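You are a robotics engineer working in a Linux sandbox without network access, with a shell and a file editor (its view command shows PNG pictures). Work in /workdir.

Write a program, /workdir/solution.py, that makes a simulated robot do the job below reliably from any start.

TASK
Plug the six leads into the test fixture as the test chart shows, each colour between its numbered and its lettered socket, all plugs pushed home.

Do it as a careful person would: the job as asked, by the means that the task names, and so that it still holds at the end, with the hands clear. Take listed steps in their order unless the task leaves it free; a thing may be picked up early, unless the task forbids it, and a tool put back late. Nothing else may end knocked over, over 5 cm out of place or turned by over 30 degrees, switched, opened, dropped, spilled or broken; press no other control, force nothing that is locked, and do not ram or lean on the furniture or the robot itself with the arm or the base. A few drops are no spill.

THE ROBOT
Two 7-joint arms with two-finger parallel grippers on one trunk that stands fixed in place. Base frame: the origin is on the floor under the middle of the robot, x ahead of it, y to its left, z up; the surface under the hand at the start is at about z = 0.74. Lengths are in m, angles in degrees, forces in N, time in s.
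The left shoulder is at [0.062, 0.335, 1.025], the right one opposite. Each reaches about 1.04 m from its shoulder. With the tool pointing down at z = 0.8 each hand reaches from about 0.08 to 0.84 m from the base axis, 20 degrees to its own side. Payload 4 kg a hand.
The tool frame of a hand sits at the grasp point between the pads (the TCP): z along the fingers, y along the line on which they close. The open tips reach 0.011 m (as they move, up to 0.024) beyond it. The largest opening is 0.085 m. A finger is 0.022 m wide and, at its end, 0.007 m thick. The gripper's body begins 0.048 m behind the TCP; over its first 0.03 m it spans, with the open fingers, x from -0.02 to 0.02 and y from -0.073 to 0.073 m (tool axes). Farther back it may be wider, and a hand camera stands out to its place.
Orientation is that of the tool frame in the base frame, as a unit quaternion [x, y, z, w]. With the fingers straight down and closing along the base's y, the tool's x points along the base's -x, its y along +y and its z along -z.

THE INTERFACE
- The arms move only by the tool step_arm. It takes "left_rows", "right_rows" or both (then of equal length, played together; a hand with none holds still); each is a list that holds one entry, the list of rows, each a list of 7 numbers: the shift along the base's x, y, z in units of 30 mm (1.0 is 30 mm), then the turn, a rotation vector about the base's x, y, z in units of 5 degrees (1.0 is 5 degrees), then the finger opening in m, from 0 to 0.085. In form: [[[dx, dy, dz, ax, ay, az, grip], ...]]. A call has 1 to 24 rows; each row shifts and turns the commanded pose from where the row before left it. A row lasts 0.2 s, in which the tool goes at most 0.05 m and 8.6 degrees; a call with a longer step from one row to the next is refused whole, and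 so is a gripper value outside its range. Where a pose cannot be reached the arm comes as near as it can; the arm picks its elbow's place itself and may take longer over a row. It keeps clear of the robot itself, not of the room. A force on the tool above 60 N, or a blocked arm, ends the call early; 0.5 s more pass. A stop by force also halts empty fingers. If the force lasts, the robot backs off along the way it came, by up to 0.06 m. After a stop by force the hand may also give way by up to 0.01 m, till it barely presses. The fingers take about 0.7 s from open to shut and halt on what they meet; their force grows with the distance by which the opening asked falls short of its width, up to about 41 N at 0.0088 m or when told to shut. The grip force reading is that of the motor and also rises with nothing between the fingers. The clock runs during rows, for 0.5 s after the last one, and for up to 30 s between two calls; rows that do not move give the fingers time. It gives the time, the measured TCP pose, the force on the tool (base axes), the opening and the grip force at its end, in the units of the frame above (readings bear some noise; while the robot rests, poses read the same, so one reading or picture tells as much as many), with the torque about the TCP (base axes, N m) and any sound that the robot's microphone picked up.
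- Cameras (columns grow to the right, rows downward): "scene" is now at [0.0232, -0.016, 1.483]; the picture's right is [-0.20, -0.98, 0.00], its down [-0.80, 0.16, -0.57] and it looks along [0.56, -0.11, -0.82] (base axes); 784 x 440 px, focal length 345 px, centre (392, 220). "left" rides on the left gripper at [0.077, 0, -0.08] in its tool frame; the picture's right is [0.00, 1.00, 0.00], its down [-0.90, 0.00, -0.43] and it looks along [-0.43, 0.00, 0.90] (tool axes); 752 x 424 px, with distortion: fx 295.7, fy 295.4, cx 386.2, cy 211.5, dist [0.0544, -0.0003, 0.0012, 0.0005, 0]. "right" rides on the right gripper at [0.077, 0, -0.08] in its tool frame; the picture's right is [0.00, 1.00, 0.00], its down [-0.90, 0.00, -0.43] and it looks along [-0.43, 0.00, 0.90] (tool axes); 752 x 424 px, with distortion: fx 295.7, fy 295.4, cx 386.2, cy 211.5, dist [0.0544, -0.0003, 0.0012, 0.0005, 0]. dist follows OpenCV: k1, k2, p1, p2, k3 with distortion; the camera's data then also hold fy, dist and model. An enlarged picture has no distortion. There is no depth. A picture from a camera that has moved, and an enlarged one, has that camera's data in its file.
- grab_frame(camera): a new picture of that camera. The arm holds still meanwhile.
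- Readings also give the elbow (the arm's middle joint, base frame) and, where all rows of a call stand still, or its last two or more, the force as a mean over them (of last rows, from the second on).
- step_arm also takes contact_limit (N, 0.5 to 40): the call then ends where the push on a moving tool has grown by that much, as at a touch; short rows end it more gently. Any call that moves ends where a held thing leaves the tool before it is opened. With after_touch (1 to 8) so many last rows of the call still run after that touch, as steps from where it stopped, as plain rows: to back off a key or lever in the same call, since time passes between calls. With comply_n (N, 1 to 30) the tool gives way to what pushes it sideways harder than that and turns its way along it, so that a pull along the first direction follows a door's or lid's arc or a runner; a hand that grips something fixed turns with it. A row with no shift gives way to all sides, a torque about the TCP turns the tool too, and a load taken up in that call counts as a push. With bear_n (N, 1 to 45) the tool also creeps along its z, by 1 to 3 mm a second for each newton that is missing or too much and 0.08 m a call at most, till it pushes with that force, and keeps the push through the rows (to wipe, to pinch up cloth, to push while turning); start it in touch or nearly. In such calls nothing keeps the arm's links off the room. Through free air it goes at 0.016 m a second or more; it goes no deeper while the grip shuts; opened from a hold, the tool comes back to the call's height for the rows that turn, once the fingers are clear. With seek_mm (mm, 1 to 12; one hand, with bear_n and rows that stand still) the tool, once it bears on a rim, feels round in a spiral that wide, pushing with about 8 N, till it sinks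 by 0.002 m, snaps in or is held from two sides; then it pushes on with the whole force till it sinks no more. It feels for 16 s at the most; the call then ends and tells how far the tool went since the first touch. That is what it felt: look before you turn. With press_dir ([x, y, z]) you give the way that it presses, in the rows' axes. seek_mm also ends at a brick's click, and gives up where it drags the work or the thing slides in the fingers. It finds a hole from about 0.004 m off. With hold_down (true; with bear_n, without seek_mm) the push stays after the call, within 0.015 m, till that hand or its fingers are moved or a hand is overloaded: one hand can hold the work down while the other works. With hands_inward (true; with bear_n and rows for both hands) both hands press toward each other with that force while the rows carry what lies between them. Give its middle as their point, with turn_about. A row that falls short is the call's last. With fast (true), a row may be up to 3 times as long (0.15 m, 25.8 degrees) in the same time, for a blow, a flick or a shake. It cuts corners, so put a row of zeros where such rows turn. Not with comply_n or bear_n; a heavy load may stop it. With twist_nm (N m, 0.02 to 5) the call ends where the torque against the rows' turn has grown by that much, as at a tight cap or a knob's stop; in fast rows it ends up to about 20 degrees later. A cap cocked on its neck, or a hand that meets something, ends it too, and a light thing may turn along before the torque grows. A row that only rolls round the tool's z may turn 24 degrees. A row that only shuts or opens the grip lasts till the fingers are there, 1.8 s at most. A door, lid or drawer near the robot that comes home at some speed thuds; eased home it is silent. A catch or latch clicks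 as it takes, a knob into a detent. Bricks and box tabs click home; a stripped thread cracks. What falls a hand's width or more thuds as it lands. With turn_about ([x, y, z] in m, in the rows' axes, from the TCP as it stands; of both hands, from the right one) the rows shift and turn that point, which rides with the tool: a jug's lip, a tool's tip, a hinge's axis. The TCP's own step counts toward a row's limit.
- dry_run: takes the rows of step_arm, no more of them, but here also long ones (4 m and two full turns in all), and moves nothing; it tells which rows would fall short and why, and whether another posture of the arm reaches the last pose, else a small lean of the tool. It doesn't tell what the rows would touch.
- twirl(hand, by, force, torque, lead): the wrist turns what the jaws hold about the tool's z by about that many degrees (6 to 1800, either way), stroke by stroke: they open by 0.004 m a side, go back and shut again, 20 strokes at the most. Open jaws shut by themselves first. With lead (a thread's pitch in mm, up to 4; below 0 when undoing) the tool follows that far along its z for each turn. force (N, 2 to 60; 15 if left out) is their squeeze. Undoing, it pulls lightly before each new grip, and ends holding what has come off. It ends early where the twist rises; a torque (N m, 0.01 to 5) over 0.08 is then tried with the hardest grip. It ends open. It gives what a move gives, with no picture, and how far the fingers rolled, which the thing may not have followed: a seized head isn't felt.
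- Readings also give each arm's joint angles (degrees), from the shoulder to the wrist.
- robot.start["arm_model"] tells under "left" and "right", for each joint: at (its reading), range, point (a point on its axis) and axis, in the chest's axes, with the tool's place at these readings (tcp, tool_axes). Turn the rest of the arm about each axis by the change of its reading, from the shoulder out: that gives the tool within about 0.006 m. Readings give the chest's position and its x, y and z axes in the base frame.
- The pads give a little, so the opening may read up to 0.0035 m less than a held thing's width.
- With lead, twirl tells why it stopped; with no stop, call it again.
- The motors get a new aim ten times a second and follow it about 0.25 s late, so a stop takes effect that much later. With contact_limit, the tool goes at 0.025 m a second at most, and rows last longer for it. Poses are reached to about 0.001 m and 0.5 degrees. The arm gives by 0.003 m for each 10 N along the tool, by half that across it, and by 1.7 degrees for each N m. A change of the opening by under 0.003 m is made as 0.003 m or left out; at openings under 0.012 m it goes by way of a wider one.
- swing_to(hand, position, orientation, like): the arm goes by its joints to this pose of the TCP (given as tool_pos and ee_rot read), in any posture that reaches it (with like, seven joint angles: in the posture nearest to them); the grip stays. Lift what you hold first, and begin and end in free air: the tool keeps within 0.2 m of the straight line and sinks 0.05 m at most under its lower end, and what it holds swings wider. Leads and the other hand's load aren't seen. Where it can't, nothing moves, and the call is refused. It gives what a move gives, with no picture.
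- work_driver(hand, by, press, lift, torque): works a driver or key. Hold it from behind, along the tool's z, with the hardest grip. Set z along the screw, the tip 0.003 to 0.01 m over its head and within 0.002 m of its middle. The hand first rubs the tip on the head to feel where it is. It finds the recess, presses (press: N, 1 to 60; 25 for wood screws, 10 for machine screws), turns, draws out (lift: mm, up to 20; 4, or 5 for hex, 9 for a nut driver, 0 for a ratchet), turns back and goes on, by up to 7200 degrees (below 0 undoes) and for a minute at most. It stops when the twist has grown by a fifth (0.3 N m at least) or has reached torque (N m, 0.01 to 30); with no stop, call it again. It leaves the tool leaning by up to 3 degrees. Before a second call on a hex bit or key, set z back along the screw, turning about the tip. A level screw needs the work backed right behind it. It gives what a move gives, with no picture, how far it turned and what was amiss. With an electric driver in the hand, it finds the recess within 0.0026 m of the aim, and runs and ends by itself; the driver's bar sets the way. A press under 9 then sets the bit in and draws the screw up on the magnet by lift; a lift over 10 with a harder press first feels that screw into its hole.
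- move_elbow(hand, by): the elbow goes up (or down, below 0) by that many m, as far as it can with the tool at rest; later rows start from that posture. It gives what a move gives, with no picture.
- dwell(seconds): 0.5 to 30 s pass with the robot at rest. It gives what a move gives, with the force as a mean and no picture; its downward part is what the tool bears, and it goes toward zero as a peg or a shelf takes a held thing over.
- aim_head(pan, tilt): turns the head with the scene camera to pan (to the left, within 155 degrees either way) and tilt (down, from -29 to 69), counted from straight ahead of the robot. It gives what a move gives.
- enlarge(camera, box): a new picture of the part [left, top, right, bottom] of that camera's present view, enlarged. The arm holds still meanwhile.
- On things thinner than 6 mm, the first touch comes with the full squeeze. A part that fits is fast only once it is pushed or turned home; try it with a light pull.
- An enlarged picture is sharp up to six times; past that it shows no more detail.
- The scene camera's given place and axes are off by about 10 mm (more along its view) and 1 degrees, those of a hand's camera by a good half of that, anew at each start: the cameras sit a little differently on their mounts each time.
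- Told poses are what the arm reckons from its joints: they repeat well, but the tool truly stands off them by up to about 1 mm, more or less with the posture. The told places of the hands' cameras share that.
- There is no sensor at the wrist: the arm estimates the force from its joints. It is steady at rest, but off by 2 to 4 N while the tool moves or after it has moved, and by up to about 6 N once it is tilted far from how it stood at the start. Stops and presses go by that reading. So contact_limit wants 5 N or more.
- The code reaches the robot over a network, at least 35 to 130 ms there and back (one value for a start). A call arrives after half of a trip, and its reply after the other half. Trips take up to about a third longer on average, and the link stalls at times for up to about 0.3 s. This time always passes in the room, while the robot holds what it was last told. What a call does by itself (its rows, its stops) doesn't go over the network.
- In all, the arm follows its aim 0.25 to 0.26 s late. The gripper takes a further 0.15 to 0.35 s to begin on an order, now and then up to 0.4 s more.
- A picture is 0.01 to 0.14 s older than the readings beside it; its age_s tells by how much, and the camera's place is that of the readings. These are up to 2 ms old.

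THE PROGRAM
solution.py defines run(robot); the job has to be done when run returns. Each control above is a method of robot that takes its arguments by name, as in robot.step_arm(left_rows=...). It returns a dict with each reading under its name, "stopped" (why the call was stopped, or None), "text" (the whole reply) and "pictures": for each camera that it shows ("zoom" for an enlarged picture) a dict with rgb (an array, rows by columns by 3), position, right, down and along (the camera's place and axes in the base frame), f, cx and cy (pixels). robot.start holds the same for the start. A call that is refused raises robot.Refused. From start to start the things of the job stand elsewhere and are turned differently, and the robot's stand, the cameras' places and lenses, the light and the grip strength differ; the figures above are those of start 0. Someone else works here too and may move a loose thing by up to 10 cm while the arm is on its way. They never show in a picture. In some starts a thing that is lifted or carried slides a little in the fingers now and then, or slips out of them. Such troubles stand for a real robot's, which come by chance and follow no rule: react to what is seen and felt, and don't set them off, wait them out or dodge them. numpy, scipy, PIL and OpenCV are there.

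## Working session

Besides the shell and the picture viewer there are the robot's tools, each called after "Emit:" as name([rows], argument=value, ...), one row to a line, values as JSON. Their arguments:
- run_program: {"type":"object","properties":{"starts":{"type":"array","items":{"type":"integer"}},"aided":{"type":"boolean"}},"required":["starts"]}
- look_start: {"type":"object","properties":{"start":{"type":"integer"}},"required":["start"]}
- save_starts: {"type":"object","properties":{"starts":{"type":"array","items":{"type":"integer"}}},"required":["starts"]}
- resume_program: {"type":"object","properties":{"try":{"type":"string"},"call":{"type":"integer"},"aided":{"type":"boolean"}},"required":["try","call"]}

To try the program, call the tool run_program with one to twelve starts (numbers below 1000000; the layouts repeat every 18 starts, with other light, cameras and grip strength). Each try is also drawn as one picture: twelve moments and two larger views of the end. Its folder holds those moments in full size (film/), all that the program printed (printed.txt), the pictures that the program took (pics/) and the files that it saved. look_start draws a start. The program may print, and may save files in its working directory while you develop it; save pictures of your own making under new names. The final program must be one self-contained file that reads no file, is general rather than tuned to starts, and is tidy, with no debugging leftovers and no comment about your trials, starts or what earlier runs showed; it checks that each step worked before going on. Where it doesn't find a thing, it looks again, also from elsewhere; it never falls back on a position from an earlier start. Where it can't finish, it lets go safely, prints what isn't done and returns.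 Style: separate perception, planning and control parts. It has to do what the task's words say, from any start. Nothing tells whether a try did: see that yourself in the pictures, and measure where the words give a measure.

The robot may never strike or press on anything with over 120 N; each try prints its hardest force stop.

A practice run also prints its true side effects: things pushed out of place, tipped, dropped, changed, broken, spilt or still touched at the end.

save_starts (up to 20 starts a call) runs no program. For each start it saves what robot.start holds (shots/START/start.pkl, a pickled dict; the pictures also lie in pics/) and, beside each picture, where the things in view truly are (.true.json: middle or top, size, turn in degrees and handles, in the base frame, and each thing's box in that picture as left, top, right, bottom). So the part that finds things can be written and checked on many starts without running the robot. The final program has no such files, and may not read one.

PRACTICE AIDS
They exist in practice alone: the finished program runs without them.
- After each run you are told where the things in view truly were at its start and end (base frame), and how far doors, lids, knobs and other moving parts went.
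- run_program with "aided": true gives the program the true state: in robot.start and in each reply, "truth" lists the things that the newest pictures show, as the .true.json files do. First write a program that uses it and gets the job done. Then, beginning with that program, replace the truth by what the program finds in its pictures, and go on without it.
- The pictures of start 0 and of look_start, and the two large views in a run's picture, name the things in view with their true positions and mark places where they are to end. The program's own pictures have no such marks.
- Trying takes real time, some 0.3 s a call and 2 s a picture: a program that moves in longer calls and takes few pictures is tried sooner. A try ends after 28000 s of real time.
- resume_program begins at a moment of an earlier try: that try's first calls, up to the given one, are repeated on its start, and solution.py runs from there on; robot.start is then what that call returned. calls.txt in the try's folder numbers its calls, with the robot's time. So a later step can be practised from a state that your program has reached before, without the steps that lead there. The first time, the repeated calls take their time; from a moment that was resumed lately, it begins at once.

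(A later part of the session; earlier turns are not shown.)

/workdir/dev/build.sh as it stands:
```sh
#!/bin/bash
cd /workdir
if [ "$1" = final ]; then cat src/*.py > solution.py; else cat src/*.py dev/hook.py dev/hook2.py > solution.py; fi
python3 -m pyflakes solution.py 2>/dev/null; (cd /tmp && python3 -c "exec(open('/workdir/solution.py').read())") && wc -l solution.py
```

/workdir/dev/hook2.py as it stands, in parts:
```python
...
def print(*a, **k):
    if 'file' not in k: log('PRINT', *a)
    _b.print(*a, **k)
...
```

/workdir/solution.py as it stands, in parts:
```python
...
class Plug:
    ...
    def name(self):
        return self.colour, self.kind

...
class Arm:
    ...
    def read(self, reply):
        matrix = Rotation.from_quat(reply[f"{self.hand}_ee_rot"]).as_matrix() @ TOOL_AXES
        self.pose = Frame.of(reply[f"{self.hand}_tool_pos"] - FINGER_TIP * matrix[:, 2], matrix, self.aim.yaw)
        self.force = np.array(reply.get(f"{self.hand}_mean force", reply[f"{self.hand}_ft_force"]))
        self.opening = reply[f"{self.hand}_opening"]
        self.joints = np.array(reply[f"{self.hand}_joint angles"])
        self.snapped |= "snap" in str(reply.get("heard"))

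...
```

```bash
cd /workdir; cat src/10_model.py src/60_control.py src/57_order.py src/50_plan.py
```

```text
"""Plug the six test leads into the fixture as the test chart shows.

The parts, in order: the sizes of things, perception, planning, control, and the job itself.
Lengths are in m and angles in degrees; points are in the robot's base frame unless said otherwise.
"""
from collections import Counter, defaultdict
from contextlib import suppress
from dataclasses import dataclass, replace
from functools import cache, cached_property
from itertools import islice, product

import cv2
import numpy as np
from scipy import ndimage
from scipy.cluster.vq import kmeans2
from scipy.optimize import least_squares, linear_sum_assignment
from scipy.spatial import ConvexHull
from scipy.spatial.transform import Rotation

# ======================================================================================
# Sizes and shapes
# ======================================================================================

COLOURS = ("red", "orange", "yellow", "blue", "white", "black")
TWO_PIN, BARREL = KINDS = ("two-pin", "barrel")
HANDS = ("left", "right")
SIDE, OTHER = {"left": 1, "right": -1}, {"left": "right", "right": "left"}
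UP = np.array([0.0, 0.0, 1.0])

# The fixture's frame: origin amid the row of sockets, x into the face, y to the left.
NUMBERS, LETTERS = "123456", "ABCDEF"
SOCKET_Y = dict(zip(NUMBERS + LETTERS, np.r_[0.265 - 0.045 * np.arange(6), -0.040 - 0.045 * np.arange(6)]))
PATCHES = np.array([[0.0, 0.9875 * y, -0.0005] for y in SOCKET_Y.values()])  # printed round the sockets
PATCH_SIZE = (0.0296, 0.0254)
PANEL_TINT = np.array([1.0, 1.01, 0.945])
SOCKET_HEIGHT = 0.05
FIXTURE_HALF_WIDTH, FIXTURE_DEPTH, FIXTURE_HEIGHT = 0.31, 0.11, 0.115
ROUGH_BENCH_Z = 0.74

# A plug's frame: origin amid its body, x toward the pins.
BODY_HALF_LENGTH, BODY_HALF_HEIGHT = 0.013, 0.0065
BODY_WIDTH = {TWO_PIN: 0.0194, BARREL: 0.013}
PIN_LENGTH = {TWO_PIN: 0.0105, BARREL: 0.0085}
SLEEVE_END = -0.023
CORD_RADIUS, CORD_LENGTH = 0.002, 0.55
HOME_X, PROUD_X = -0.013, -0.019  # a plug's origin in the fixture's frame: pushed home, and only set in
DROOP = 0.001  # of a plug that is only set in

FINGER_TIP = 0.024  # beyond the TCP, at the narrow openings used here
FINGER_HALF_WIDTH, FINGER_THICKNESS = 0.011, 0.007
WIDE_OPEN = 0.085


def axes(yaw=0.0, pitch=0.0, roll=0.0):
    """The axes of a thing that heads `yaw` to the left, with its nose raised by `pitch`."""
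    return Rotation.from_euler("ZYX", [yaw, -pitch, roll], degrees=True).as_matrix()


def wrap(angle):
    return (angle + 180.0) % 360.0 - 180.0


def bearing(vector):
    return np.degrees(np.arctan2(vector[1], vector[0]))


@dataclass(frozen=True, eq=False)
class Frame:
    """A place with a heading. For a hand: the middle of its finger tips, which point along -z."""
    origin: np.ndarray
    yaw: float = 0.0
    pitch: float = 0.0
    roll: float = 0.0

    @classmethod
    def of(cls, origin, matrix, near_yaw=0.0):
        yaw, nose_down, roll = Rotation.from_matrix(matrix).as_euler("ZYX", degrees=True)
        return cls(np.asarray(origin, float), near_yaw + wrap(yaw - near_yaw), -nose_down, roll)

    @cached_property
    def axes(self):
        return axes(self.yaw, self.pitch, self.roll)

    @property
    def angles(self):
        return np.array([self.yaw, self.pitch, self.roll])

    @property
    def inverse(self):
        return self.relate(Frame(np.zeros(3)))

    def outer(self, points):
        return self.origin + np.asarray(points, float) @ self.axes.T

    def inner(self, points):
        return (np.asarray(points, float) - self.origin) @ self.axes

    def carry(self, other):
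        """The frame `other`, given in this one, as seen from outside."""
        return Frame.of(self.outer(other.origin), self.axes @ other.axes, self.yaw + other.yaw)

    def relate(self, other):
        """The frame `other` as seen from this one."""
        return Frame.of(self.inner(other.origin), self.axes.T @ other.axes)

    def shifted(self, by):
        return replace(self, origin=self.origin + by)


def round_part(*rings, y=0.0):
    """Corner points of a turned part along x, from its (x, radius) rings."""
    turn = np.linspace(0, 2 * np.pi, 24, endpoint=False)
    return np.vstack([np.c_[np.full(24, x), y + r * np.cos(turn), r * np.sin(turn)] for x, r in rings])


def box_part(xs, ys, zs):
    return np.array(list(product(xs, ys, zs)), float)


def bevelled_body():
    half = np.array([BODY_HALF_LENGTH, BODY_WIDTH[TWO_PIN] / 2, BODY_HALF_HEIGHT])
    insets = [(0, 0.0017, 0.0012), (0.0012, 0, 0.0017), (0.0012, 0.0017, 0)]
    return np.vstack([box_part(*np.outer(half - inset, (-1, 1))) for inset in insets])


BODY = {TWO_PIN: bevelled_body(),
        BARREL: round_part((-0.013, 0.0057), (-0.012, 0.0065), (0.012, 0.0065), (0.013, 0.0057))}
PINS = {TWO_PIN: [round_part((0.013, 0.0014), (0.0235, 0.0014), y=y) for y in (-0.0045, 0.0045)],
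        BARREL: [round_part((0.013, 0.0026), (0.0215, 0.0024))]}
PIN_MIDDLES = {kind: np.vstack([pin.mean(0) + box_part((0.0, 0.0015, 0.003), (0,), (0,)) for pin in PINS[kind]]) for kind in KINDS}
SLEEVE = round_part((-0.013, 0.0044), (SLEEVE_END, 0.003))
CORD_STUB = round_part((SLEEVE_END, CORD_RADIUS), (-0.036, CORD_RADIUS))


@dataclass(frozen=True, eq=False)
class Plug:
    colour: str
    kind: str
    frame: Frame
    quality: float = 1.0

    @property
    def name(self):
        return self.colour, self.kind

    @property
    def partner(self):
        """The name of the plug at the lead's other end."""
        return self.colour, KINDS[self.kind == TWO_PIN]

    @property
    def on_edge(self):
        """Whether it is rolled so far that fingers from above would shut on its broad sides."""
        return self.kind == TWO_PIN and 35 < self.frame.roll % 180 < 145


def as_held(plug, pose):
    """A plug in the frame of a hand whose fingers have shut on it, and so have centred and squared it."""
    frame = pose.relate(plug.frame)
    return replace(plug, frame=Frame(frame.origin * (1, 0, 1), 180.0 * round(frame.yaw / 180), frame.pitch, 90.0 * plug.on_edge))


class Setback(Exception):
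    """A step did not work out; the text tells what was seen or felt."""


# ======================================================================================
# Control
# ======================================================================================

TOOL_AXES = np.diag([-1.0, 1.0, -1.0])  # the robot's tool frame within a hand's Frame
ROW_SHIFT, ROW_TURN, MOST_ROWS = 0.03, 5.0, 24
TOUCH = 10.0  # N; clearly more than the force reading wanders
STIFFNESS, MOST_STRAIN = 2000.0, 0.024  # N/m with which an arm gives under its own push, and how far it may give


def tool_pose(pose):
    """The TCP's place and rotation for a pose of the finger tips."""
    return pose.outer(FINGER_TIP * UP), Rotation.from_matrix(pose.axes @ TOOL_AXES)


def path_rows(start, poses, opening, step, turn):
    """Rows for step_arm that lead through these poses, at most `step` m and `turn` degrees each.

    How the hand leans is blended apart from its yaw, so that the wrist does not swing out as it turns.
    """
    def state(pose):
        return np.r_[pose.origin, pose.yaw, Rotation.from_matrix(pose.axes @ axes(-pose.yaw)).as_rotvec(degrees=True)]

    path = [state(start)]
    for pose in poses:
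        change = state(pose) - path[-1]
        count = max(1, np.linalg.norm(change[:3]) / step, (abs(change[3]) + np.linalg.norm(change[4:])) / turn)
        path += list(np.linspace(path[-1], state(pose), int(np.ceil(count)) + 1)[1:])
    tools = [tool_pose(Frame.of(at[:3], Rotation.from_rotvec(at[4:], degrees=True).as_matrix() @ axes(at[3]))) for at in path]
    return [np.r_[(p1 - p0) / ROW_SHIFT, (r1 * r0.inv()).as_rotvec(degrees=True) / ROW_TURN, opening].tolist()
            for (p0, r0), (p1, r1) in zip(tools, tools[1:])]


class Arm:
    """One arm. `aim` is the pose that it was told to take, `pose` the one that it reads."""

    def __init__(self, robot, hand):
        self.robot, self.hand = robot, hand
        self.aim, self.snapped = Frame(np.zeros(3)), False
        self.read(robot.start)
        self.aim, self.idle_force = self.pose, self.force
        self.grip = min(self.opening, WIDE_OPEN)

    def read(self, reply):
        matrix = Rotation.from_quat(reply[f"{self.hand}_ee_rot"]).as_matrix() @ TOOL_AXES
        self.pose = Frame.of(reply[f"{self.hand}_tool_pos"] - FINGER_TIP * matrix[:, 2], matrix, self.aim.yaw)
        self.force = np.array(reply.get(f"{self.hand}_mean force", reply[f"{self.hand}_ft_force"]))
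        self.opening = reply[f"{self.hand}_opening"]
        self.joints = np.array(reply[f"{self.hand}_joint angles"])
        self.snapped |= "snap" in str(reply.get("heard"))

    def play(self, rows, **options):
        """Runs rows; False if they were cut short, which leaves the aim where the arm stands."""
        for first in range(0, len(rows), MOST_ROWS):
            reply = self.robot.step_arm(**{f"{self.hand}_rows": [rows[first:first + MOST_ROWS]]}, **options)
            self.read(reply)
            if reply["stopped"] or "out of reach" in reply["text"]:
                self.aim = self.pose
                return False
        return True

    def try_move(self, *poses, step=0.04, turn=8.0, **options):
        rows = path_rows(self.aim, poses, self.grip, step, turn)
        self.aim = poses[-1]
        return self.play(rows, **options)

    def gets_to(self, *poses, **pace):
        """Moves, and tells whether the hand has really arrived."""
        if self.try_move(*poses, **pace) and self.distance_to(poses[-1]) > 0.003:
            self.aim = self.pose
            self.try_move(poses[-1], step=0.01)
        return self.distance_to(poses[-1]) < 0.006

    def move(self, *poses, **pace):
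        if not self.gets_to(*poses, **pace):
            raise Setback(f"the {self.hand} hand did not get where it was sent")

    def lower_to(self, pose):
        """Comes down to a pose, the last stretch slowly and no further than to a touch."""
        if self.aim.origin[2] > pose.origin[2] + 0.03:
            self.try_move(pose, step=0.012)
        else:
            self.aim = self.pose
            above = pose.shifted(min(self.pose.origin[2] - pose.origin[2], 0.015) * UP)
            self.try_move(above, pose, step=0.005, contact_limit=TOUCH)
        if self.distance_to(pose) > 0.0045:
            raise Setback("the fingers came down on something")

    def push(self, ahead, furthest, force):
        """Pushes step by step until a snap is heard, the force is reached, or the hand is at `furthest` or off its line."""
        longest = 0.007
        while not self.snapped and (self.aim.origin - self.pose.origin) @ ahead < MOST_STRAIN:
            missing, way = force - (self.idle_force - self.force) @ ahead, furthest.origin - self.pose.origin
            if missing < 1.0 or way @ ahead <= 0 or (np.linalg.norm(np.cross(way, ahead)) > 0.004 and missing < force - 15):
                break
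            if not self.try_move(self.aim.shifted(np.clip(missing / STIFFNESS, 0.0015, longest) * ahead), step=0.003):
                break
            longest = 0.004

    def ease_off(self, ahead):
        for _ in range(2):
            self.try_move(self.aim.shifted((self.pose.origin - self.aim.origin) @ ahead * ahead), step=0.008)

    def distance_to(self, pose):
        """How far off a pose the hand is, counting a degree as 1 mm."""
        return max(np.linalg.norm(self.pose.origin - pose.origin), np.abs(self.pose.angles - pose.angles).max() / 1000)

    def can_follow(self, *poses):
        rows = path_rows(self.aim, poses, self.grip, 0.25, 45.0)
        if len(rows) > MOST_ROWS:
            return False
        return "fall short" not in self.robot.dry_run(**{f"{self.hand}_rows": [rows]})["text"]

    def hold_still(self, rows=2, **options):
        return self.play([[0.0] * 6 + [self.grip]] * rows, **options)

        self.grip = float(opening)
        self.hold_still()

    def swing(self, pose, posture):
        """Goes to a pose by the joints, ending in the posture nearest to the one given."""
        place, rotation = tool_pose(pose)
        reply = self.robot.swing_to(hand=self.hand, position=place.tolist(),
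                                    orientation=rotation.as_quat().tolist(), like=list(posture))
        self.aim = pose
        self.read(reply)
        self.aim = self.pose


class Camera:
    """Takes pictures with one camera and applies what is known about its mount and colour cast."""

    def __init__(self, robot, name, arm=None):
        self.robot, self.name, self.arm = robot, name, arm
        self.mount, self.balance = np.zeros(6), np.ones(3)
        self.whole = robot.start["pictures"][name]
        self.pose_at_whole = arm and arm.pose

    def look(self):
        self.whole = self.robot.grab_frame(camera=self.name)["pictures"][self.name]
        self.pose_at_whole = self.arm and self.arm.pose
        return View(self.whole, self.mount, self.balance)

    def look_at(self, points):
        """An enlarged view that holds these points."""
        if self.arm:
            points = self.pose_at_whole.outer(self.arm.pose.inner(points))
        whole = View(self.whole, self.mount)
        pixels = whole.project(points)
        low = np.clip(pixels.min(0), 0, whole.size - 40)
        high = np.clip(pixels.max(0), low + 40, whole.size)
        reply = self.robot.enlarge(camera=self.name, box=[int(v) for v in (*low, *high)])
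        return View(reply["pictures"]["zoom"], self.mount, self.balance)

    def turn_to(self, point):
        """Turns the head toward a point and looks."""
        sight = point - self.whole["position"]
        tilt = np.degrees(np.arctan2(-sight[2], np.hypot(*sight[:2])))
        self.robot.aim_head(pan=float(bearing(sight)), tilt=float(np.clip(tilt, 0, 68)))
        return self.look()



# ======================================================================================
# Planning: the order of the plugs
# ======================================================================================

STRAIGHT_OUT = 0.05  # how far a seated plug's cord runs straight from the face


def cord_course(ends, seated, bend):
    """How a cord will run, seen from above: as a V with its tip near `bend`. Gives points along each half."""
    roots = ends - np.outer(seated, (STRAIGHT_OUT, 0))
    half = (roots[0] - roots[1]) / 2 + 1e-6
    focus = np.linalg.norm(half)
    arm = max((CORD_LENGTH - STRAIGHT_OUT * sum(seated)) / 2 + BODY_HALF_LENGTH, focus)
    turn = np.linspace(0, 2 * np.pi, 72, endpoint=False)[:, None]
    tips = roots.mean(0) + (arm * np.cos(turn) * half + np.sqrt(arm ** 2 - focus ** 2) * np.sin(turn) * half[::-1] * (-1, 1)) / focus
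    tip = tips[np.argmin(tips[:, 0] if all(seated) else np.linalg.norm(tips - bend, axis=1))]
    return np.array([np.vstack([np.linspace(end, root, 5), np.linspace(root, tip, 30)]) for end, root in zip(ends, roots)])


def least_gap(these, those):
    return np.linalg.norm(these.reshape(-1, 1, 2) - those.reshape(-1, 2), axis=-1).min()


def cover(place, course):
    """How much a cord hinders the fingers at a place; less so near its socket, where it still hangs high."""
    lying = course[course[..., 0] < -0.09]
    return sum(2.0 * ramp(least_gap(place, part), 0.04, 0.012) for part in (course, lying) if part.size)


class Order:
    """Weighs all orders of the loose plugs by how much the cords would cover and drag one another."""

    def __init__(self, planner, layout):
        plugs = layout.plugs
        self.loose = frozenset(plugs)
        self.sockets = {name: planner.seat(name, 0.0).origin[:2] for name in planner.chart}
        self.places = {name: planner.bench.inner(plug.frame.origin)[:2] for name, plug in plugs.items()}
        self.bends = {name: planner.bench.inner(layout.bend(plug, planner.other_end(plug, layout)))[:2]
                      for name, plug in plugs.items()}
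        self.course, self.clash, self.remainder = (cache(part) for part in (self.course, self.clash, self.remainder))

    def course(self, colour, loose):
        """The course of a lead of which the plugs `loose` are still to do."""
        ends = [(colour, kind) for kind in KINDS]
        bend = np.mean([self.bends[name] for name in ends if name in self.bends] or [(0, 0)], axis=0)
        return cord_course(np.array([(self.places if name in loose else self.sockets)[name] for name in ends]),
                           [name not in loose for name in ends], bend)

    def clash(self, name, own_loose, colour, loose):
        """The trouble that plugging in `name` has with the lead of one colour."""
        place, socket, end = self.places[name], self.sockets[name], KINDS.index(name[1])
        cord, course = self.course(name[0], own_loose)[end], self.course(colour, loose)
        others = [self.places[other] for other in loose if other != name]
        travel, anchored = abs(socket[1] - place[1]), len(own_loose) == 1
        partner = name[0], KINDS[1 - end]
        side = np.sign(self.sockets[partner][1] - socket[1])
        twisted = 0.0 if anchored else ramp((socket[1] - self.places[partner][1]) * side, 0.0, 1.5 * CROSSING)
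        if colour == name[0] and anchored:
            return cover(place, course[1 - end]) * ramp((place[1] - self.sockets[partner][1]) * side, 1.5 * CROSSING, 0.0)
        if colour == name[0]:
            return 1.5 * twisted + 5.0 * ramp(np.linalg.norm(socket - others[0]), 0.65 * CORD_LENGTH, 0.85 * CORD_LENGTH)
        crossing = least_gap(cord, course) < 0.008
        trouble = 0.3 * sum((other[1] - place[1]) * (other[1] - socket[1]) < 0 for other in others)
        trouble += 5.0 * crossing * len(others) * travel
        if loose:
            laid_aside = socket + (-0.56 * CORD_LENGTH, 0.08 * side)  # where the partner is to wait
            trouble += twisted ** 2 * (0.2 + 3.0 * ramp(least_gap(laid_aside, course), 0.08, 0.04))
        if len(loose) < 2:
            trouble += cover(place, course) + crossing * (0.06 + travel) * (2 if anchored else 6)
        if not anchored:
            trouble += 2.0 * sum(least_gap(other, cord) < 0.02 for other in others)
            hooked = ramp(least_gap(self.course(name[0], own_loose), course), 0.05, 0.02)  # draws loose ends together
            trouble += 35.0 * hooked * bool(loose) * max(travel - 0.17, 0.0)
        return trouble

    def trouble(self, name, loose=None):
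        """The least trouble with which the loose plugs can be plugged in, beginning with this one."""
        loose = loose or self.loose
        leads = {colour: tuple((colour, kind) for kind in KINDS if (colour, kind) in loose) for colour in COLOURS}
        return sum(self.clash(name, leads[name[0]], *lead) for lead in leads.items()) + self.remainder(loose - {name})

    def remainder(self, loose):
        return min((self.trouble(name, loose) for name in loose), default=0.0)

# ======================================================================================
# Planning: where the arms can go
# ======================================================================================

CAMERA_PLACE = np.array([-0.078, 0.0, 0.103])  # a hand's camera, in the hand's Frame
CAMERA_SIGHT = np.array([0.43, 0.0, -0.903])
PARK_POSTURE = (-32, 15, 0, 100, 0, 65, 140)


def park_pose(hand):
    return Frame(np.array([0.4, 0.55 * SIDE[hand], 0.98]), 70.0 * SIDE[hand])


class Reach:
    """Which poses one arm can take with its elbow up.

    The last joint's stops lie about where the hand heads straight away from the shoulder, so from
    there a hand can turn nearly all the way round to its own side, but only a little to the other.
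    """

    def __init__(self, start, hand):
        model = start["arm_model"][hand]
        shoulder, elbow, wrist = np.array(model["point"])[[1, 3, 5]]
        self.hand, self.side = hand, SIDE[hand]
        self.shoulder = start["chest position"] + shoulder
        self.upper, self.lower = np.linalg.norm(elbow - shoulder), np.linalg.norm(wrist - elbow)
        self.hand_length = np.linalg.norm(model["tcp"] - wrist) + FINGER_TIP

    def span(self, pose):
        return pose.outer(self.hand_length * UP) - self.shoulder

    def wound(self, pose):
        """The same pose, with its yaw counted as this arm would come to it."""
        middle = bearing(self.span(pose)) + 145.0 * self.side
        return replace(pose, yaw=middle + wrap(pose.yaw - middle))

    def allows(self, *poses, spare=0.008):
        return all(self.allows_one(pose, spare) for pose in poses)

    def allows_one(self, pose, spare):
        span = self.span(pose)
        length = np.linalg.norm(span)
        if not 0.3 < length < self.upper + self.lower - spare or span[0] < 0.14:
            return False
        bend = np.degrees(np.arccos((length ** 2 + self.lower ** 2 - self.upper ** 2) / (2 * length * self.lower)))
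        turn = pose.yaw - bearing(span)
        turn += wrap(-bearing(span @ pose.axes) - turn)
        return 4.0 - 0.6 * min(bend, 60.0) <= self.side * turn <= 335.0


def looking_pose(target, distance, yaw, pitch, roll=0.0):
    """The hand pose whose camera looks straight at a target."""
    return Frame(target - axes(yaw, pitch, roll) @ (CAMERA_PLACE + distance * CAMERA_SIGHT), yaw, pitch, roll)


def calibration_poses(reach, fixture):
    """Poses that show the sockets with the hand turned in many ways."""
    poses = []
    for distance, yaw, pitch, roll in [(0.27, 0, 45, 0), (0.22, 35, 35, 0), (0.21, 15, 25, 20), (0.23, 5, 12, 0),
                                       (0.21, 0, 25, -20), (0.22, -25, 35, 0), (0.19, 0, 42, 0)]:
        choices = (looking_pose(fixture.outer([0, reach.side * y, 0]), distance,
                                fixture.yaw + reach.side * yaw, pitch, reach.side * roll)
                   for y in np.arange(0.04, 0.25, 0.02))
        poses += [pose for pose in choices if reach.allows(pose)][:1]
    return poses


def close_look_poses(reach, fixture, target, turn=0.0):
    """Poses that show a place on the bench from steeply above and from behind it on both sides.

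    They are turned round the place by `turn` if there is room for that.
    """
    poses, heading = [], fixture.yaw + turn
    for offset, pitch in [((-0.05, 0.0, 0.24), 3.0), ((-0.11, 0.06, 0.19), 10.0), ((-0.11, -0.06, 0.19), 10.0)]:
        for back, yaw in product(sorted(np.arange(-0.12, 0.13, 0.02), key=abs), (10.0, 30.0)):
            yaw = heading + reach.side * yaw
            camera = target + axes(heading) @ (np.array(offset) + back * np.array([-0.7, 0.7 * reach.side, 0.0]))
            pose = Frame(camera - axes(yaw, pitch + 100 * back) @ CAMERA_PLACE, yaw, pitch + 100 * back)
            if reach.allows(pose) and not (turn and (fixture.inner(pose.origin)[0] > -0.06 or abs(back) > 0.07)):
                poses.append(pose)
                break
    return close_look_poses(reach, fixture, target) if turn and len(poses) < 3 else poses


def turn_along(reach, fixture, plug):
    """By how much to turn the close looks so that they go along a plug, as the fingers will."""
    turn = (reach.side * (plug.frame.yaw - fixture.yaw) + 45) % 180 - 45
    return reach.side * min(turn - 10, 100) * (turn > 35)
```

```bash
cd /workdir; cat src/55_grasp.py
```

```text
# ======================================================================================
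# Planning: grasps and places
# ======================================================================================

TRAVEL_HEIGHT = 0.085  # of the finger tips over the bench: above the cords of seated plugs
SKIM_HEIGHT = 0.005  # lifted so far, a plug passes over cords that lie flat and under those that do not
OVER_THE_PLUG = 0.0135
CROSSING = 0.05  # a plug that passes its partner by more than this twists the lead into a loop
HAND_TIERS = np.array([  # height over the tips, extent ahead, behind, and to each side of the opening
    [0.000, 0.011, 0.011, 0.007], [0.009, 0.011, 0.011, 0.0125], [0.036, 0.011, 0.011, 0.020],
    [0.037, 0.0195, 0.0195, 0.022], [0.070, 0.020, 0.020, 0.058], [0.085, 0.022, 0.100, 0.060],
    [0.110, 0.040, 0.105, 0.060]])
SLANTS = [  # place along the plug, angle to it, pitch, roll, opening
    (-0.026, 0, 0, 10, 0.014), (-0.026, 0, 0, 19, 0.014), (-0.03, 30, 20, 8, 0.022), (-0.03, 45, 35, 0, 0.027),
    (-0.03, 45, 35, 10, 0.027), (-0.033, 55, 50, 0, 0.03), (-0.033, 55, 50, 18, 0.03)]


@dataclass(frozen=True, eq=False)
class Grasp:
    pose: Frame
    opening: float  # on the way down
    widths: tuple  # between which the fingers should come to rest
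    cost: float
    entry: tuple = (0.0, 0.0, 0.0)  # from where the fingers come in, brushing aside what they meet
    by_cord: bool = False

    @property
    def landing(self):
        return self.pose.shifted(self.entry)

    @property
    def ploughs(self):
        return 0 < self.entry[2] < OVER_THE_PLUG


def off_the_bench(pose, opening, bench_z):
    """The pose drawn back along its fingers as far as it takes to keep their tips above the bench."""
    half = opening / 2 + FINGER_THICKNESS
    lowest = pose.outer(box_part((-FINGER_HALF_WIDTH, FINGER_HALF_WIDTH), (-half, half), (0,)))[:, 2].min()
    return pose.shifted(max(bench_z + 0.0005 - lowest, 0) / pose.axes[2, 2] * pose.axes[:, 2])


def grasp_at(plug, along, pitch, lift, gap, cost, turn=0.0):
    """A grasp `along` a plug's axis from the middle of its body, the tips `lift` over its underside."""
    on_body = along + FINGER_HALF_WIDTH > -BODY_HALF_LENGTH
    width, height = (BODY_WIDTH[plug.kind], 2 * BODY_HALF_HEIGHT)[::-1 if plug.on_edge else 1]
    lean = wrap(2 * plug.frame.roll - 180 * plug.on_edge) / 2
    frame = replace(plug.frame, roll=np.clip(lean, -25, 25) * on_body)
    askew = np.radians(abs(lean - frame.roll))
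    across = width * np.cos(askew) + height * np.sin(askew) if on_body else 0.009
    tips = np.array([along, 0.0, lift + FINGER_HALF_WIDTH * np.sin(np.radians(abs(pitch))) - height / 2])
    widths = (width - 0.002, width + 0.0015) if on_body else (0.001, 0.0105)
    return Grasp(frame.carry(Frame(tips, turn, pitch)), across + 2 * gap, widths, cost)


def plugging_grasps(plug):
    """Grasps that leave the fingers clear of the fixture when the plug is home."""
    def firm(pitch, back, lift):
        if plug.kind == TWO_PIN:
            return pitch < 15 or (pitch < 20 and back < 0.005) or back + lift < 0.002
        return back < 0.005 and (pitch < 5 or lift < 0.002 and pitch < 15 or back + lift < 0.002 and pitch < 20)

    return [grasp_at(plug, along - back, pitch, lift, gap, cost + 1200 * back + 1500 * lift - 1200 * gap)
            for (pitch, along, cost), back, lift, gap
            in product([(12, -0.005, 0), (19, -0.004, 2), (26, -0.003, 8), (3, -0.0095, 6)],
                       (0.0, 0.004, 0.0075), (0.001, 0.0045), (0.005, 0.0025)) if firm(pitch, back, lift)]


def giving_grasps(plug):
    """Grasps on the front of a plug that stands on its edge; they leave the rest of it for the other hand."""
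    return [grasp_at(plug, 0.014, pitch, lift, gap, 1000 * (abs(lift - 0.002) - gap), turn)
            for (pitch, turn), lift, gap in product([(-10, 0), (10, 180)], (0.002, 0.005), (0.005, 0.0025))]


def receiving_grasp(plug):
    return grasp_at(plug, -0.007, 12, 0.0, 0.007, 0.0)


def pressing_grasps(plug):
    """Grasps for a plug that is already set into its socket, where the fingers can reach right past it."""
    return [grasp_at(plug, -0.006, pitch, -0.004, 0.005, 0.0) for pitch in (12, 19, 26, 33)]


def shoulder_grasps(plug):
    """Grasps on the sleeve of a plug that is set into its socket; they push on the back of its body."""
    return [grasp_at(plug, -0.0275, pitch, 0.0015 - 0.00038 * pitch, 0.007, 0.0) for pitch in (5, 12, 19, 26)]


def shifting_grasps(plug):
    """Grasps that are good enough to move a plug about, by its body or its sleeve."""
    return [grasp_at(plug, along, pitch, lift, gap,
                     100 * abs(along + 0.003) + 0.1 * abs(pitch) + 1000 * (lift - gap) + turn / 30, turn)
            for along, pitch, lift, gap, turn in product((0.014, 0.006, -0.003, -0.016, -0.028),
                                                         (0, 15, 30, -15), (0.0006, 0.0045), (0.005, 0.0025), (0, 180))
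            if lift < 0.002 or pitch == 0]


def cord_grasps(cord, slants):
    """Grasps for drawing a plug along by its cord; the fingers cross the cord at these angles."""
    return [Grasp(Frame(frame.origin - 0.006 * UP, frame.yaw + slant + turn, pitch), 0.008 + 2 * gap + 0.0004 * abs(slant),
                  (0.001, 0.0055), 6 + index + 0.1 * (pitch + abs(frame.pitch) + 2 * abs(slant)) - 1000 * gap + turn / 30, by_cord=True)
            for (index, frame), slant, pitch, gap, turn in product(enumerate(cord), slants, (0, 15), (0.005, 0.0025), (0, 180))]


def slanting_grasps(plug):
    """Grasps behind a plug that lies along the fixture; the hand leans away from it, and may cross the cord at an angle."""
    return [Grasp(Frame(plug.frame.outer([along, 0, 0]) - 0.004 * UP, plug.frame.yaw + side * slant + turn, pitch, side * roll)
                  .carry(Frame(np.array([0.00018 * pitch, 0.0, 0.0]))), opening, (0.001, 0.0105), 12 + 0.3 * slant + 0.2 * pitch,
                  by_cord=True)
            for (along, slant, pitch, roll, opening), side, turn in product(SLANTS, (1, -1), (0, 180))]


def snag_area(pose, opening, tops):
    """How many square mm of other things the fingers would pinch or, counted for less, come down on."""
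    x, y, z = Frame(pose.origin, pose.yaw).inner(tops).T
    slope = np.tan(np.radians(pose.pitch))
    lean = np.minimum(z, 0.035) * slope
    met = ((np.abs(x + lean / 2) < FINGER_HALF_WIDTH + 0.001 + np.abs(lean) / 2) & (z > x * slope)
           & (np.abs(y) < opening / 2 + FINGER_THICKNESS + 0.001))
    trodden = (np.abs(y) > opening / 2 + 0.001) & (z < 0.004)
    return (met * np.where(trodden, 0.25, 1.0)).sum()


def hand_meets(pose, opening, points, margin=0.003):
    """How many of these points lie within the hand."""
    x, y, z = pose.inner(points).T
    ahead, behind, aside = (np.interp(z + margin, HAND_TIERS[:, 0], extent) + margin for extent in HAND_TIERS.T[1:])
    return ((z > -margin) & (x < ahead) & (x > -behind) & (np.abs(y) < opening / 2 + aside)).sum()


def shoved_inward(grasp, points):
    """How many of the points that ploughing fingers meet first would be pushed toward the plug instead of away from it."""
    x, y, _ = Frame(grasp.pose.origin, bearing(grasp.entry)).inner(points).T
    outward = np.abs(y) - grasp.opening / 2 - FINGER_THICKNESS / 2
    met = (x > -FINGER_HALF_WIDTH) & (x < np.hypot(*grasp.entry[:2])) & (np.abs(outward) < FINGER_THICKNESS / 2 + 0.001)
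    return (met & (x > x[met].max(initial=-1.0) - 0.004) & (outward < 0.001)).sum()


def hindrance(grasp, clutter):
    """The snag area of a grasp, with the way in that it takes."""
    def descent(pose, tops):
        return snag_area(pose, grasp.opening, tops) + 4 * hand_meets(pose, grasp.opening, clutter.solids, 0.0)

    landing = descent(grasp.landing, clutter.tops)
    if not any(grasp.entry):
        return landing
    low = clutter.tops[clutter.tops[:, 2] < grasp.landing.origin[2] + 0.011]
    if not grasp.ploughs:
        return landing + descent(grasp.pose, low)
    brushed = sum(descent(grasp.pose.shifted(t * np.array(grasp.entry)), clutter.tops) for t in (0.0, 0.5))
    return landing + 0.025 * brushed + 3 * shoved_inward(grasp, clutter.solids) + shoved_inward(grasp, low)


def entries(grasp):
    """A grasp as reached from any side over the plug's top, or low along the plug so that the fingers plough their way."""
    high = [(shift + OVER_THE_PLUG * UP, 8) for shift in level_shifts((0.012, 0.024, 0.036), 8)]
    low = [(axes(grasp.pose.yaw) @ shift + 0.001 * UP, 10) for shift in level_shifts((0.014, 0.024, 0.034, 0.044), 2)
           if grasp.widths[0] > 2 * CORD_RADIUS]
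    return [replace(grasp, entry=tuple(entry), cost=grasp.cost + cost + 200 * np.hypot(*entry[:2])) for entry, cost in high + low]


def level_shifts(lengths, count):
    return [length * axes(yaw)[:, 0] for length in lengths for yaw in np.arange(count) * 360 / count]


class Planner:
    """Decides which hand takes a plug, how, and where to."""

    def __init__(self, reach, fixture, chart, seated):
        self.reach, self.fixture, self.chart, self.seated = reach, fixture, chart, seated
        self.bench = bench_frame(fixture)

    def raised(self, pose, height=TRAVEL_HEIGHT):
        return replace(pose, origin=np.r_[pose.origin[:2], self.bench.origin[2] + height])

    def seat(self, name, x=HOME_X):
        """A plug's frame in line with its socket, within the fixture's frame."""
        return Frame(np.array([x, SOCKET_Y[self.chart[name]], 0.0]))

    def set_in(self, name, fixture):
        """A plug as it stands in its socket before it is pushed home."""
        return Plug(*name, fixture.carry(self.seat(name, PROUD_X)))

    def showing_pose(self, hand, name):
        """A pose before a plug's socket in which the hand's camera has the mat behind the plug."""
        poses = [self.raised(self.fixture.carry(replace(self.seat(name, x), pitch=pitch)))
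                 for x, pitch in ((-0.145, 0.0), (-0.18, 4.0), (-0.22, 9.0))]
        return next((pose for pose in poses if self.reach[hand].allows(pose)), poses[-1])

    def obstacles(self):
        """Points of the fixture and of the seated plugs, with the space under them."""
        ys = np.arange(-FIXTURE_HALF_WIDTH - 0.02, FIXTURE_HALF_WIDTH + 0.021, 0.006)
        parts = [box_part((0.0,), ys, np.arange(0.0, FIXTURE_HEIGHT + 0.005, 0.008)),
                 box_part(np.arange(0.0, FIXTURE_DEPTH, 0.015), ys[::3], (0.06, FIXTURE_HEIGHT + 0.005))]
        parts += [box_part(np.arange(-0.032, 0, 0.008), self.seat(name).origin[1] + np.array([-0.009, 0.0, 0.009]),
                           np.arange(0.002, 0.06, 0.008)) for name in self.seated]
        return self.bench.outer(np.vstack(parts))

    def workable(self, hand, grasps):
        """Those of the grasps that a hand can come down to, with the wrist wound as it has to be."""
        reach, obstacles = self.reach[hand], self.obstacles()
        for grasp in grasps:
            grasp = replace(grasp, pose=reach.wound(off_the_bench(grasp.pose, grasp.opening, self.bench.origin[2])))
            if (reach.allows(grasp.pose, self.raised(grasp.pose), self.raised(grasp.landing))
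                    and not any(hand_meets(pose, grasp.opening, obstacles) for pose in (grasp.pose, grasp.landing))):
                yield grasp

    def meeting(self, hand):
        """Where a plug changes hands: its frame as if it lay flat in this hand, which leans to its own side."""
        return self.bench.carry(Frame(np.array([-0.13, 0.0, 0.15]), roll=-45.0 * SIDE[hand]))

    def giving_pose(self, hand, held):
        return self.reach[hand].wound(self.meeting(hand).carry(replace(held.frame, roll=0.0).inverse))

    def taking_grasp(self, hand, name):
        grasp = receiving_grasp(Plug(*name, Frame(np.zeros(3))))
        return replace(grasp, pose=self.meeting(hand).carry(grasp.pose))

    def ways_in(self, hand, plug, grasps=None):
        """The grasps with which a hand can take a plug to its socket or, if it stands on its edge, to the other hand."""
        set_in = self.set_in(plug.name, self.fixture)
        if plug.on_edge and not any(self.ways_in(OTHER[hand], set_in, [receiving_grasp(set_in)])):
            return
        for grasp in self.workable(hand, grasps or (giving_grasps if plug.on_edge else plugging_grasps)(plug)):
            held = as_held(plug, grasp.pose)
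            home = self.fixture.carry(self.seat(plug.name)).carry(held.frame.inverse)
            goals = [self.giving_pose(hand, held)] if plug.on_edge else [home.shifted(0.02 * self.fixture.axes[:, 0]), self.raised(home)]
            if abs(grasp.pose.yaw - goals[0].yaw) < 185 and self.reach[hand].allows(*goals):
                yield grasp

    def ways_to_shift(self, hand, plug, clutter):
        """The grasps with which a hand can move a plug; dearer if the wrist is wound too far to turn it toward the fixture."""
        upright = [replace(grasp, cost=grasp.cost + 15 * (abs(grasp.pose.yaw - wrap(plug.frame.yaw)) > 270))
                   for grasp in self.workable(hand, shifting_grasps(plug))]
        if self.cramped(hand, plug):
            return upright + list(self.workable(hand, cord_grasps(clutter.cord, (0, 20, -20, 40, -40)) + slanting_grasps(plug)))
        return upright + list(self.workable(hand, cord_grasps(clutter.cord, (0,))))

    def cramped(self, hand, plug):
        """Whether the fixture leaves a hand few ways to take a plug."""
        return self.fixture.inner(plug.frame.origin)[0] > -0.1 and len(list(self.workable(hand, shifting_grasps(plug)))) < 20

    def hands_for(self, plug, only_shifting=False):
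        """The hands that can do something with a plug: those that can plug it in, else those best placed to shift it."""
        def strain(hand, *frames):
            return sum(np.linalg.norm(self.reach[hand].span(frame)) for frame in frames)

        able = [hand for hand in HANDS if not only_shifting and any(self.ways_in(hand, plug))]
        if able:
            return sorted(able, key=lambda hand: strain(hand, plug.frame, self.fixture.carry(self.seat(plug.name))))
        level = Frame(plug.frame.origin, plug.frame.yaw)
        strains = {hand: strain(hand, level) + abs(self.reach[hand].wound(level).yaw) / 600
                   for hand in HANDS if any(self.workable(hand, shifting_grasps(plug)))}
        strains = strains or {hand: 0.6 * strain(hand, Frame(level.outer([-0.08, 0, 0]))) for hand in HANDS}
        return [hand for hand in sorted(strains, key=strains.get) if strains[hand] < min(strains.values()) + 0.15]

    def freest(self, hand, grasps, clutter, tried):
        """The grasp that other things hinder least and that is unlike those `tried` in vain; None if there is none."""
        def trouble(grasp):
            alike = sum(np.linalg.norm([grasp.pose.origin - old.pose.origin, grasp.landing.origin - old.landing.origin]) < 0.012
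                        for old in tried)
            ploughs_again = grasp.ploughs and any(old.ploughs for old in tried[-2:])
            return grasp.cost + hindrance(grasp, clutter) + 12 * alike + 100 * ploughs_again

        grasps = list(grasps)
        if all(trouble(grasp) > grasp.cost + 5 for grasp in grasps):
            grasps += [entering for grasp in grasps for entering in entries(grasp)]
        return next(self.workable(hand, sorted(grasps, key=trouble)), None)

    def way_out(self, hand, plug, grasp, clutter, to_stay):
        """Where the hand skims with a gripped plug: from under other cords and, if it is to stay there, well clear of all."""
        skimming = replace(grasp, pose=grasp.pose.shifted(SKIM_HEIGHT * UP), entry=(0.0, 0.0, 0.0))
        over = clutter.tops[clutter.tops[:, 2] > plug.frame.origin[2] + 0.004]
        ahead = axes(bearing(plug.frame.origin - grasp.pose.origin) if grasp.by_cord else plug.frame.yaw)[:, 0]
        room = 0.08 + 0.02 * (ahead @ self.fixture.axes[:, 1]) ** 2  # that the hand needs before the fixture

        def depth(shift):
            return self.fixture.inner(plug.frame.origin + shift)[0]

        def possible(shift):
            back_the_way_in = shift @ grasp.entry >= 0.7 * np.linalg.norm(shift) * np.hypot(*grasp.entry[:2])
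            return depth(shift) <= max(depth(0.0), -0.05) and (shift @ ahead <= 0 if grasp.by_cord else back_the_way_in)

        def trouble(shift):
            x, y, _ = Frame(plug.frame.origin + shift, plug.frame.yaw).inner(clutter.tops if to_stay else over).T
            near = ramp(np.abs(x + 0.003), 0.036, 0.016) * ramp(np.abs(y), 0.036 if to_stay else 0.016, 0.008)
            brushed = np.mean([snag_area(skimming.pose.shifted(t * shift), grasp.widths[1], over) for t in (0.3, 0.65, 1.0)])
            return near.sum() + brushed + 600 * np.linalg.norm(shift + 0.015 * ahead) + 5000 * to_stay * max(depth(shift) + room, 0)

        shifts = filter(possible, level_shifts(np.arange(0.025 if to_stay else 0.005, 0.07, 0.01), 16))
        ends = (replace(skimming, pose=skimming.pose.shifted(shift)) for shift in sorted(shifts, key=trouble))
        return next(self.workable(hand, ends), skimming).pose

    def haul(self, name, layout):
        """The hand, the grasp and the path with which a cord is lifted off the bench's edge and laid along it."""
        grasps = [Grasp(frame.shifted(-BODY_HALF_HEIGHT * UP), 0.03, (0.001, 0.0105), 0.0) for frame in layout.overhang(name[0])]
        for hand in sorted(HANDS, key=lambda hand: SIDE[hand] * self.seat(name).origin[1]):
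            for grasp, (inward, turn) in product(self.workable(hand, grasps), ((0.09, 90), (0.15, 90), (0.15, 0))):
                y = self.bench.inner(grasp.pose.origin)[1]
                path = [self.bench.carry(Frame(np.array([layout.mat_edge + inward, y + SIDE[hand] * aside, z]), SIDE[hand] * turn))
                        for aside, z in ((-0.03, 0.2), (0.07, 0.02))]
                if self.reach[hand].allows(*path):
                    return hand, grasp, path
        raise Setback("there is no way to take it")

    def overlap(self, plug, places):
        """How far a plug at these places would lie on the wrong side of its partner's socket."""
        own, other = (self.seat(name).origin[1] for name in (plug.name, plug.partner))
        return (self.fixture.inner(places)[..., 1] - other) * np.sign(other - own)

    def in_the_way(self, plug, layout):
        """Whether a plug's partner would have to cross it, and there is room to lay it out of the way."""
        if self.overlap(plug, plug.frame.origin) < CROSSING:
            return False
        place = next(self.resting_places(plug, layout)).origin
        return self.overlap(plug, place) < 0 and layout.room_at(plug.colour, [[place]]).item() > 0.02

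    def other_end(self, plug, layout):
        """Where the other end of a plug's lead is; as far as that is not known, beside the plug."""
        if plug.partner in self.seated:
            return self.fixture.outer(self.seat(plug.partner).origin)
        return layout.plugs.get(plug.partner, plug).frame.origin

    def resting_places(self, plug, layout, least_move=0.0):
        """Frames for laying a plug down, the freest and nearest first, each heading as the cord will trail there."""
        places = self.bench.outer(box_part(np.arange(layout.mat_edge + 0.05, -0.085, 0.01), np.arange(-0.42, 0.42, 0.01),
                                           (BODY_HALF_HEIGHT,)))
        other = self.other_end(plug, layout)
        bend = layout.bend(plug, other)
        moves, apart, to_go = (np.linalg.norm((places - point)[:, :2], axis=1) for point
                               in (plug.frame.origin, other, self.fixture.outer(self.seat(plug.name, -0.11).origin)))
        kink = wrap(plug.frame.yaw - bearing(plug.frame.origin - bend))
        headings = bearing((places - bend).T) + kink * np.exp(-moves / 0.1)
        room = layout.room_at(plug.colour, np.linspace(places, bend, 28)[:-3])
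        cost = (moves + 5 * np.maximum(least_move - moves, 0) + 0.3 * to_go - 15 * np.minimum(room[0], 0.04)
                + np.linspace(0.15, 0.06, len(room)) @ ramp(room, 0.012, 0.0)
                + 3 * np.maximum(apart - 0.75 * CORD_LENGTH, 0) + 10 * np.maximum(0.06 - apart, 0)
                + 10 * np.maximum(self.overlap(plug, places) + 0.07, 0))
        return (Frame(places[index], headings[index]) for index in np.argsort(cost))

    def resting_pose(self, hand, plug, grasp, places, tip_over):
        """The hand pose that lays a held plug on the first of these places from which it can be plugged in.

        A plug that stands on its edge is rolled by `tip_over`, so that it falls flat unless its cord twists it back.
        """
        def layings(place):
            for most in (80, 60, 40, 20, 0):
                laid = Frame(place.origin, self.fixture.yaw + np.clip(wrap(place.yaw - self.fixture.yaw), -most, most))
                pose = replace(laid, roll=(90 + tip_over) * plug.on_edge).carry(hold)
                for laying in self.workable(hand, [replace(grasp, pose=pose, entry=(0.0, 0.0, 0.0))]):
                    if abs(laying.pose.yaw - grasp.pose.yaw - (laid.yaw - wrap(plug.frame.yaw))) < 90:
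                        yield laid, laying.pose

        hold, places = plug.frame.relate(grasp.pose), list(places)
        for spring_back, choices, headings in ((0.7, places, 1), (0.1, places[:500:5], 5)):
            for place in choices:
                for laid, pose in islice(layings(place), headings):
                    yaw = laid.yaw + spring_back * wrap(place.yaw - laid.yaw)
                    if all(self.surely_pluggable(replace(plug, frame=replace(laid, yaw=yaw, roll=roll)))
                           for roll in {0.0, 90.0 * plug.on_edge}):
                        return pose
        return next((pose for place in places for _, pose in layings(place)), None)

    def surely_pluggable(self, plug):
        """Whether a plug could be plugged in from here even if its cord pulled it aside a little."""
        def pluggable(hand, stray):
            return any(self.ways_in(hand, stray, None if stray.on_edge else [grasp_at(stray, -0.005, 19, 0.001, 0.005, 0)]))

        level = replace(plug.frame, roll=0.0)
        strays = [replace(plug, frame=level.carry(Frame(np.array([0.0, y, 0.0]), 500 * y, 0.0, plug.frame.roll))) for y in (-0.025, 0.025)]
        return any(all(pluggable(hand, stray) for stray in strays) for hand in HANDS)
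```

```bash
cd /workdir; diff -r src dev/src_v8 && echo same_as_v8; dev/build.sh final; python3 - <<'E'
import ast,re,collections
s=open('/workdir/solution.py').read()
t=ast.parse(s)
names=collections.Counter(re.findall(r'[A-Za-z_][A-Za-z_0-9]*',s))
for n in ast.walk(t):
    if isinstance(n,(ast.FunctionDef,ast.ClassDef)) and names[n.name]<2 and not n.name.startswith('__'): print('unused def',n.name)
for n in t.body:
    if isinstance(n,ast.Assign):
        for x in ast.walk(n):
            if isinstance(x,ast.Name) and isinstance(x.ctx,ast.Store) and names[x.id]<2: print('unused const',x.id)
for n in ast.walk(t):
    if isinstance(n,ast.FunctionDef):
        body=ast.unparse(ast.Module(n.body,[]))
        for a in n.args.args:
            if a.arg not in('self','cls') and not re.search(r'\b'+a.arg+r'\b',body): print('unused arg',n.name,a.arg)
print(max(map(len,s.split('\n'))))
E
grep -n -i -E "open\(|pickle|truth|debug|trial|earlier|start [0-9]|TODO|print\(|imwrite|sleep" solution.py; grep -n "#" solution.py | grep -v "=====" | cut -c1-170
```

```text
same_as_v8
2134 solution.py
139
1976:                print(f"{plug.colour} {plug.kind} plug: {setback}")
2132:        print(f"Stopped: {setback}")
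2134:    print("Not plugged in: " + ", ".join(left) if left else "All twelve plugs are home.")
21:# Sizes and shapes
30:# The fixture's frame: origin amid the row of sockets, x into the face, y to the left.
33:PATCHES = np.array([[0.0, 0.9875 * y, -0.0005] for y in SOCKET_Y.values()])  # printed round the sockets
40:# A plug's frame: origin amid its body, x toward the pins.
46:HOME_X, PROUD_X = -0.013, -0.019  # a plug's origin in the fixture's frame: pushed home, and only set in
47:DROOP = 0.001  # of a plug that is only set in
49:FINGER_TIP = 0.024  # beyond the TCP, at the narrow openings used here
168:# Perception: pictures
275:# Perception: the fixture, and the cameras' mounts
370:# Perception: colours and the chart
379:    hue -= 8 * ramp(value, 130, 230) * ramp(hue, 12, 38)  # overexposed orange tends to yellow
413:GLYPHS = {  # bold, narrow type
414:    "1": "...## ..### ##### ..### ..### ..### ..### ..### ..###",
415:    "2": ".###. ##.## ##.## ...## ..### .###. ###.. ##... #####",
416:    "3": ".###. ##.## ##.## ...## ..##. ...## ##.## ##.## .###.",
417:    "4": "..##. ..##. .###. .###. #.##. #.##. ##### ..##. ..##.",
418:    "5": "##### ##... ##... ##### ##.## ...## ##.## ##.## .###.",
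419:    "6": ".###. ##.## ##... ####. ##### ##.## ##.## ##.## .###.",
420:    "A": ".###. .###. .###. .#.#. .#.#. ##.## ##### ##.## ##.##",
421:    "B": "####. ##### ##.## ##### ####. ##.## ##.## ##### ####.",
422:    "C": ".###. ##.## ##.## ##.## ##... ##... ##.## ##.## .###.",
423:    "D": "####. ##### ##.## ##.## ##.## ##.## ##.## ##### ####.",
424:    "E": "##### ##### ##... ##... ##### ##... ##... ##### #####",
425:    "F": "##### ##### ##... ##### ##### ##... ##... ##... ##...",
431:    shapes = [np.array([[dot == "#" for dot in row] for row in GLYPHS[c].split()], np.uint8) for c in alphabet]
477:# Perception: the leads
480:MAT = len(COLOURS)  # the share of the bench's green mat follows those of the colours
496:           * ramp(excess / local_level(excess, surely_mat, 30), 0.24, 0.36))  # black sides mirror the mat, but dimly
620:             for sight, height in product(sights[:2], (0.0, 0.0, 0.0, 0.0, 0.012, 0.024, 0.036, 0.048))]  # it may hang on a cord
692:    state = np.zeros(7)  # the last is how many pixels the colour bleeds past the outline
744:    if gap_under(found, bench_z) > 0.0015:  # with nothing under it to go by, other tilts give much the same outline
749:    if found.kind == TWO_PIN and 1.5 < abs(lean) < 14:  # a fit that starts flat shows only a part of a slight roll
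775:# Perception: what lies round the plugs
785:    tops: np.ndarray  # of everything
786:    solids: np.ndarray  # the tops of other plugs, which do not give way under a finger
787:    cord: list  # frames along the plug's own cord, which is no part of the rest
823:    beliefs = []  # of each pixel: 0 for the mat, 1 for a thing, between them where it can't be told
824:    covers = []  # the pixels in which another lead hides the plug
858:        belief[other_half > 0] = 1.3  # of the same lead, which does not stand out where it runs over the plug
947:# Planning: where the arms can go
950:CAMERA_PLACE = np.array([-0.078, 0.0, 0.103])  # a hand's camera, in the hand's Frame
1037:# Planning: grasps and places
1040:TRAVEL_HEIGHT = 0.085  # of the finger tips over the bench: above the cords of seated plugs
1041:SKIM_HEIGHT = 0.005  # lifted so far, a plug passes over cords that lie flat and under those that do not
1043:CROSSING = 0.05  # a plug that passes its partner by more than this twists the lead into a loop
1044:HAND_TIERS = np.array([  # height over the tips, extent ahead, behind, and to each side of the opening
1048:SLANTS = [  # place along the plug, angle to it, pitch, roll, opening
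1056:    opening: float  # on the way down
1057:    widths: tuple  # between which the fingers should come to rest
1059:    entry: tuple = (0.0, 0.0, 0.0)  # from where the fingers come in, brushing aside what they meet
1310:        room = 0.08 + 0.02 * (ahead @ self.fixture.axes[:, 1]) ** 2  # that the hand needs before the fixture
1410:# Planning: the order of the plugs
1413:STRAIGHT_OUT = 0.05  # how far a seated plug's cord runs straight from the face
1474:            laid_aside = socket + (-0.56 * CORD_LENGTH, 0.08 * side)  # where the partner is to wait
1480:            hooked = ramp(least_gap(self.course(name[0], own_loose), course), 0.05, 0.02)  # draws loose ends together
1494:# Control
1497:TOOL_AXES = np.diag([-1.0, 1.0, -1.0])  # the robot's tool frame within a hand's Frame
1499:TOUCH = 10.0  # N; clearly more than the force reading wanders
1500:STIFFNESS, MOST_STRAIN = 2000.0, 0.024  # N/m with which an arm gives under its own push, and how far it may give
1658:# Control: one hand at work
1662:PUSHES = [(0.8, 0, 0), (1, 0, 0), (1, 0, 0.001), (1, 0, -0.001), (1.1, 0.001, 0), (1.1, -0.001, 0)]  # strength, y, z
1859:# The job
1863:TIP_OVER = 42.0  # by how much a plug that stands on its edge is rolled before it is let go
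```

```bash
cd /workdir; cat src/*.py | cmp - solution.py && echo tidy; cp solution.py dev/final_v8.py
```

```text
tidy
```

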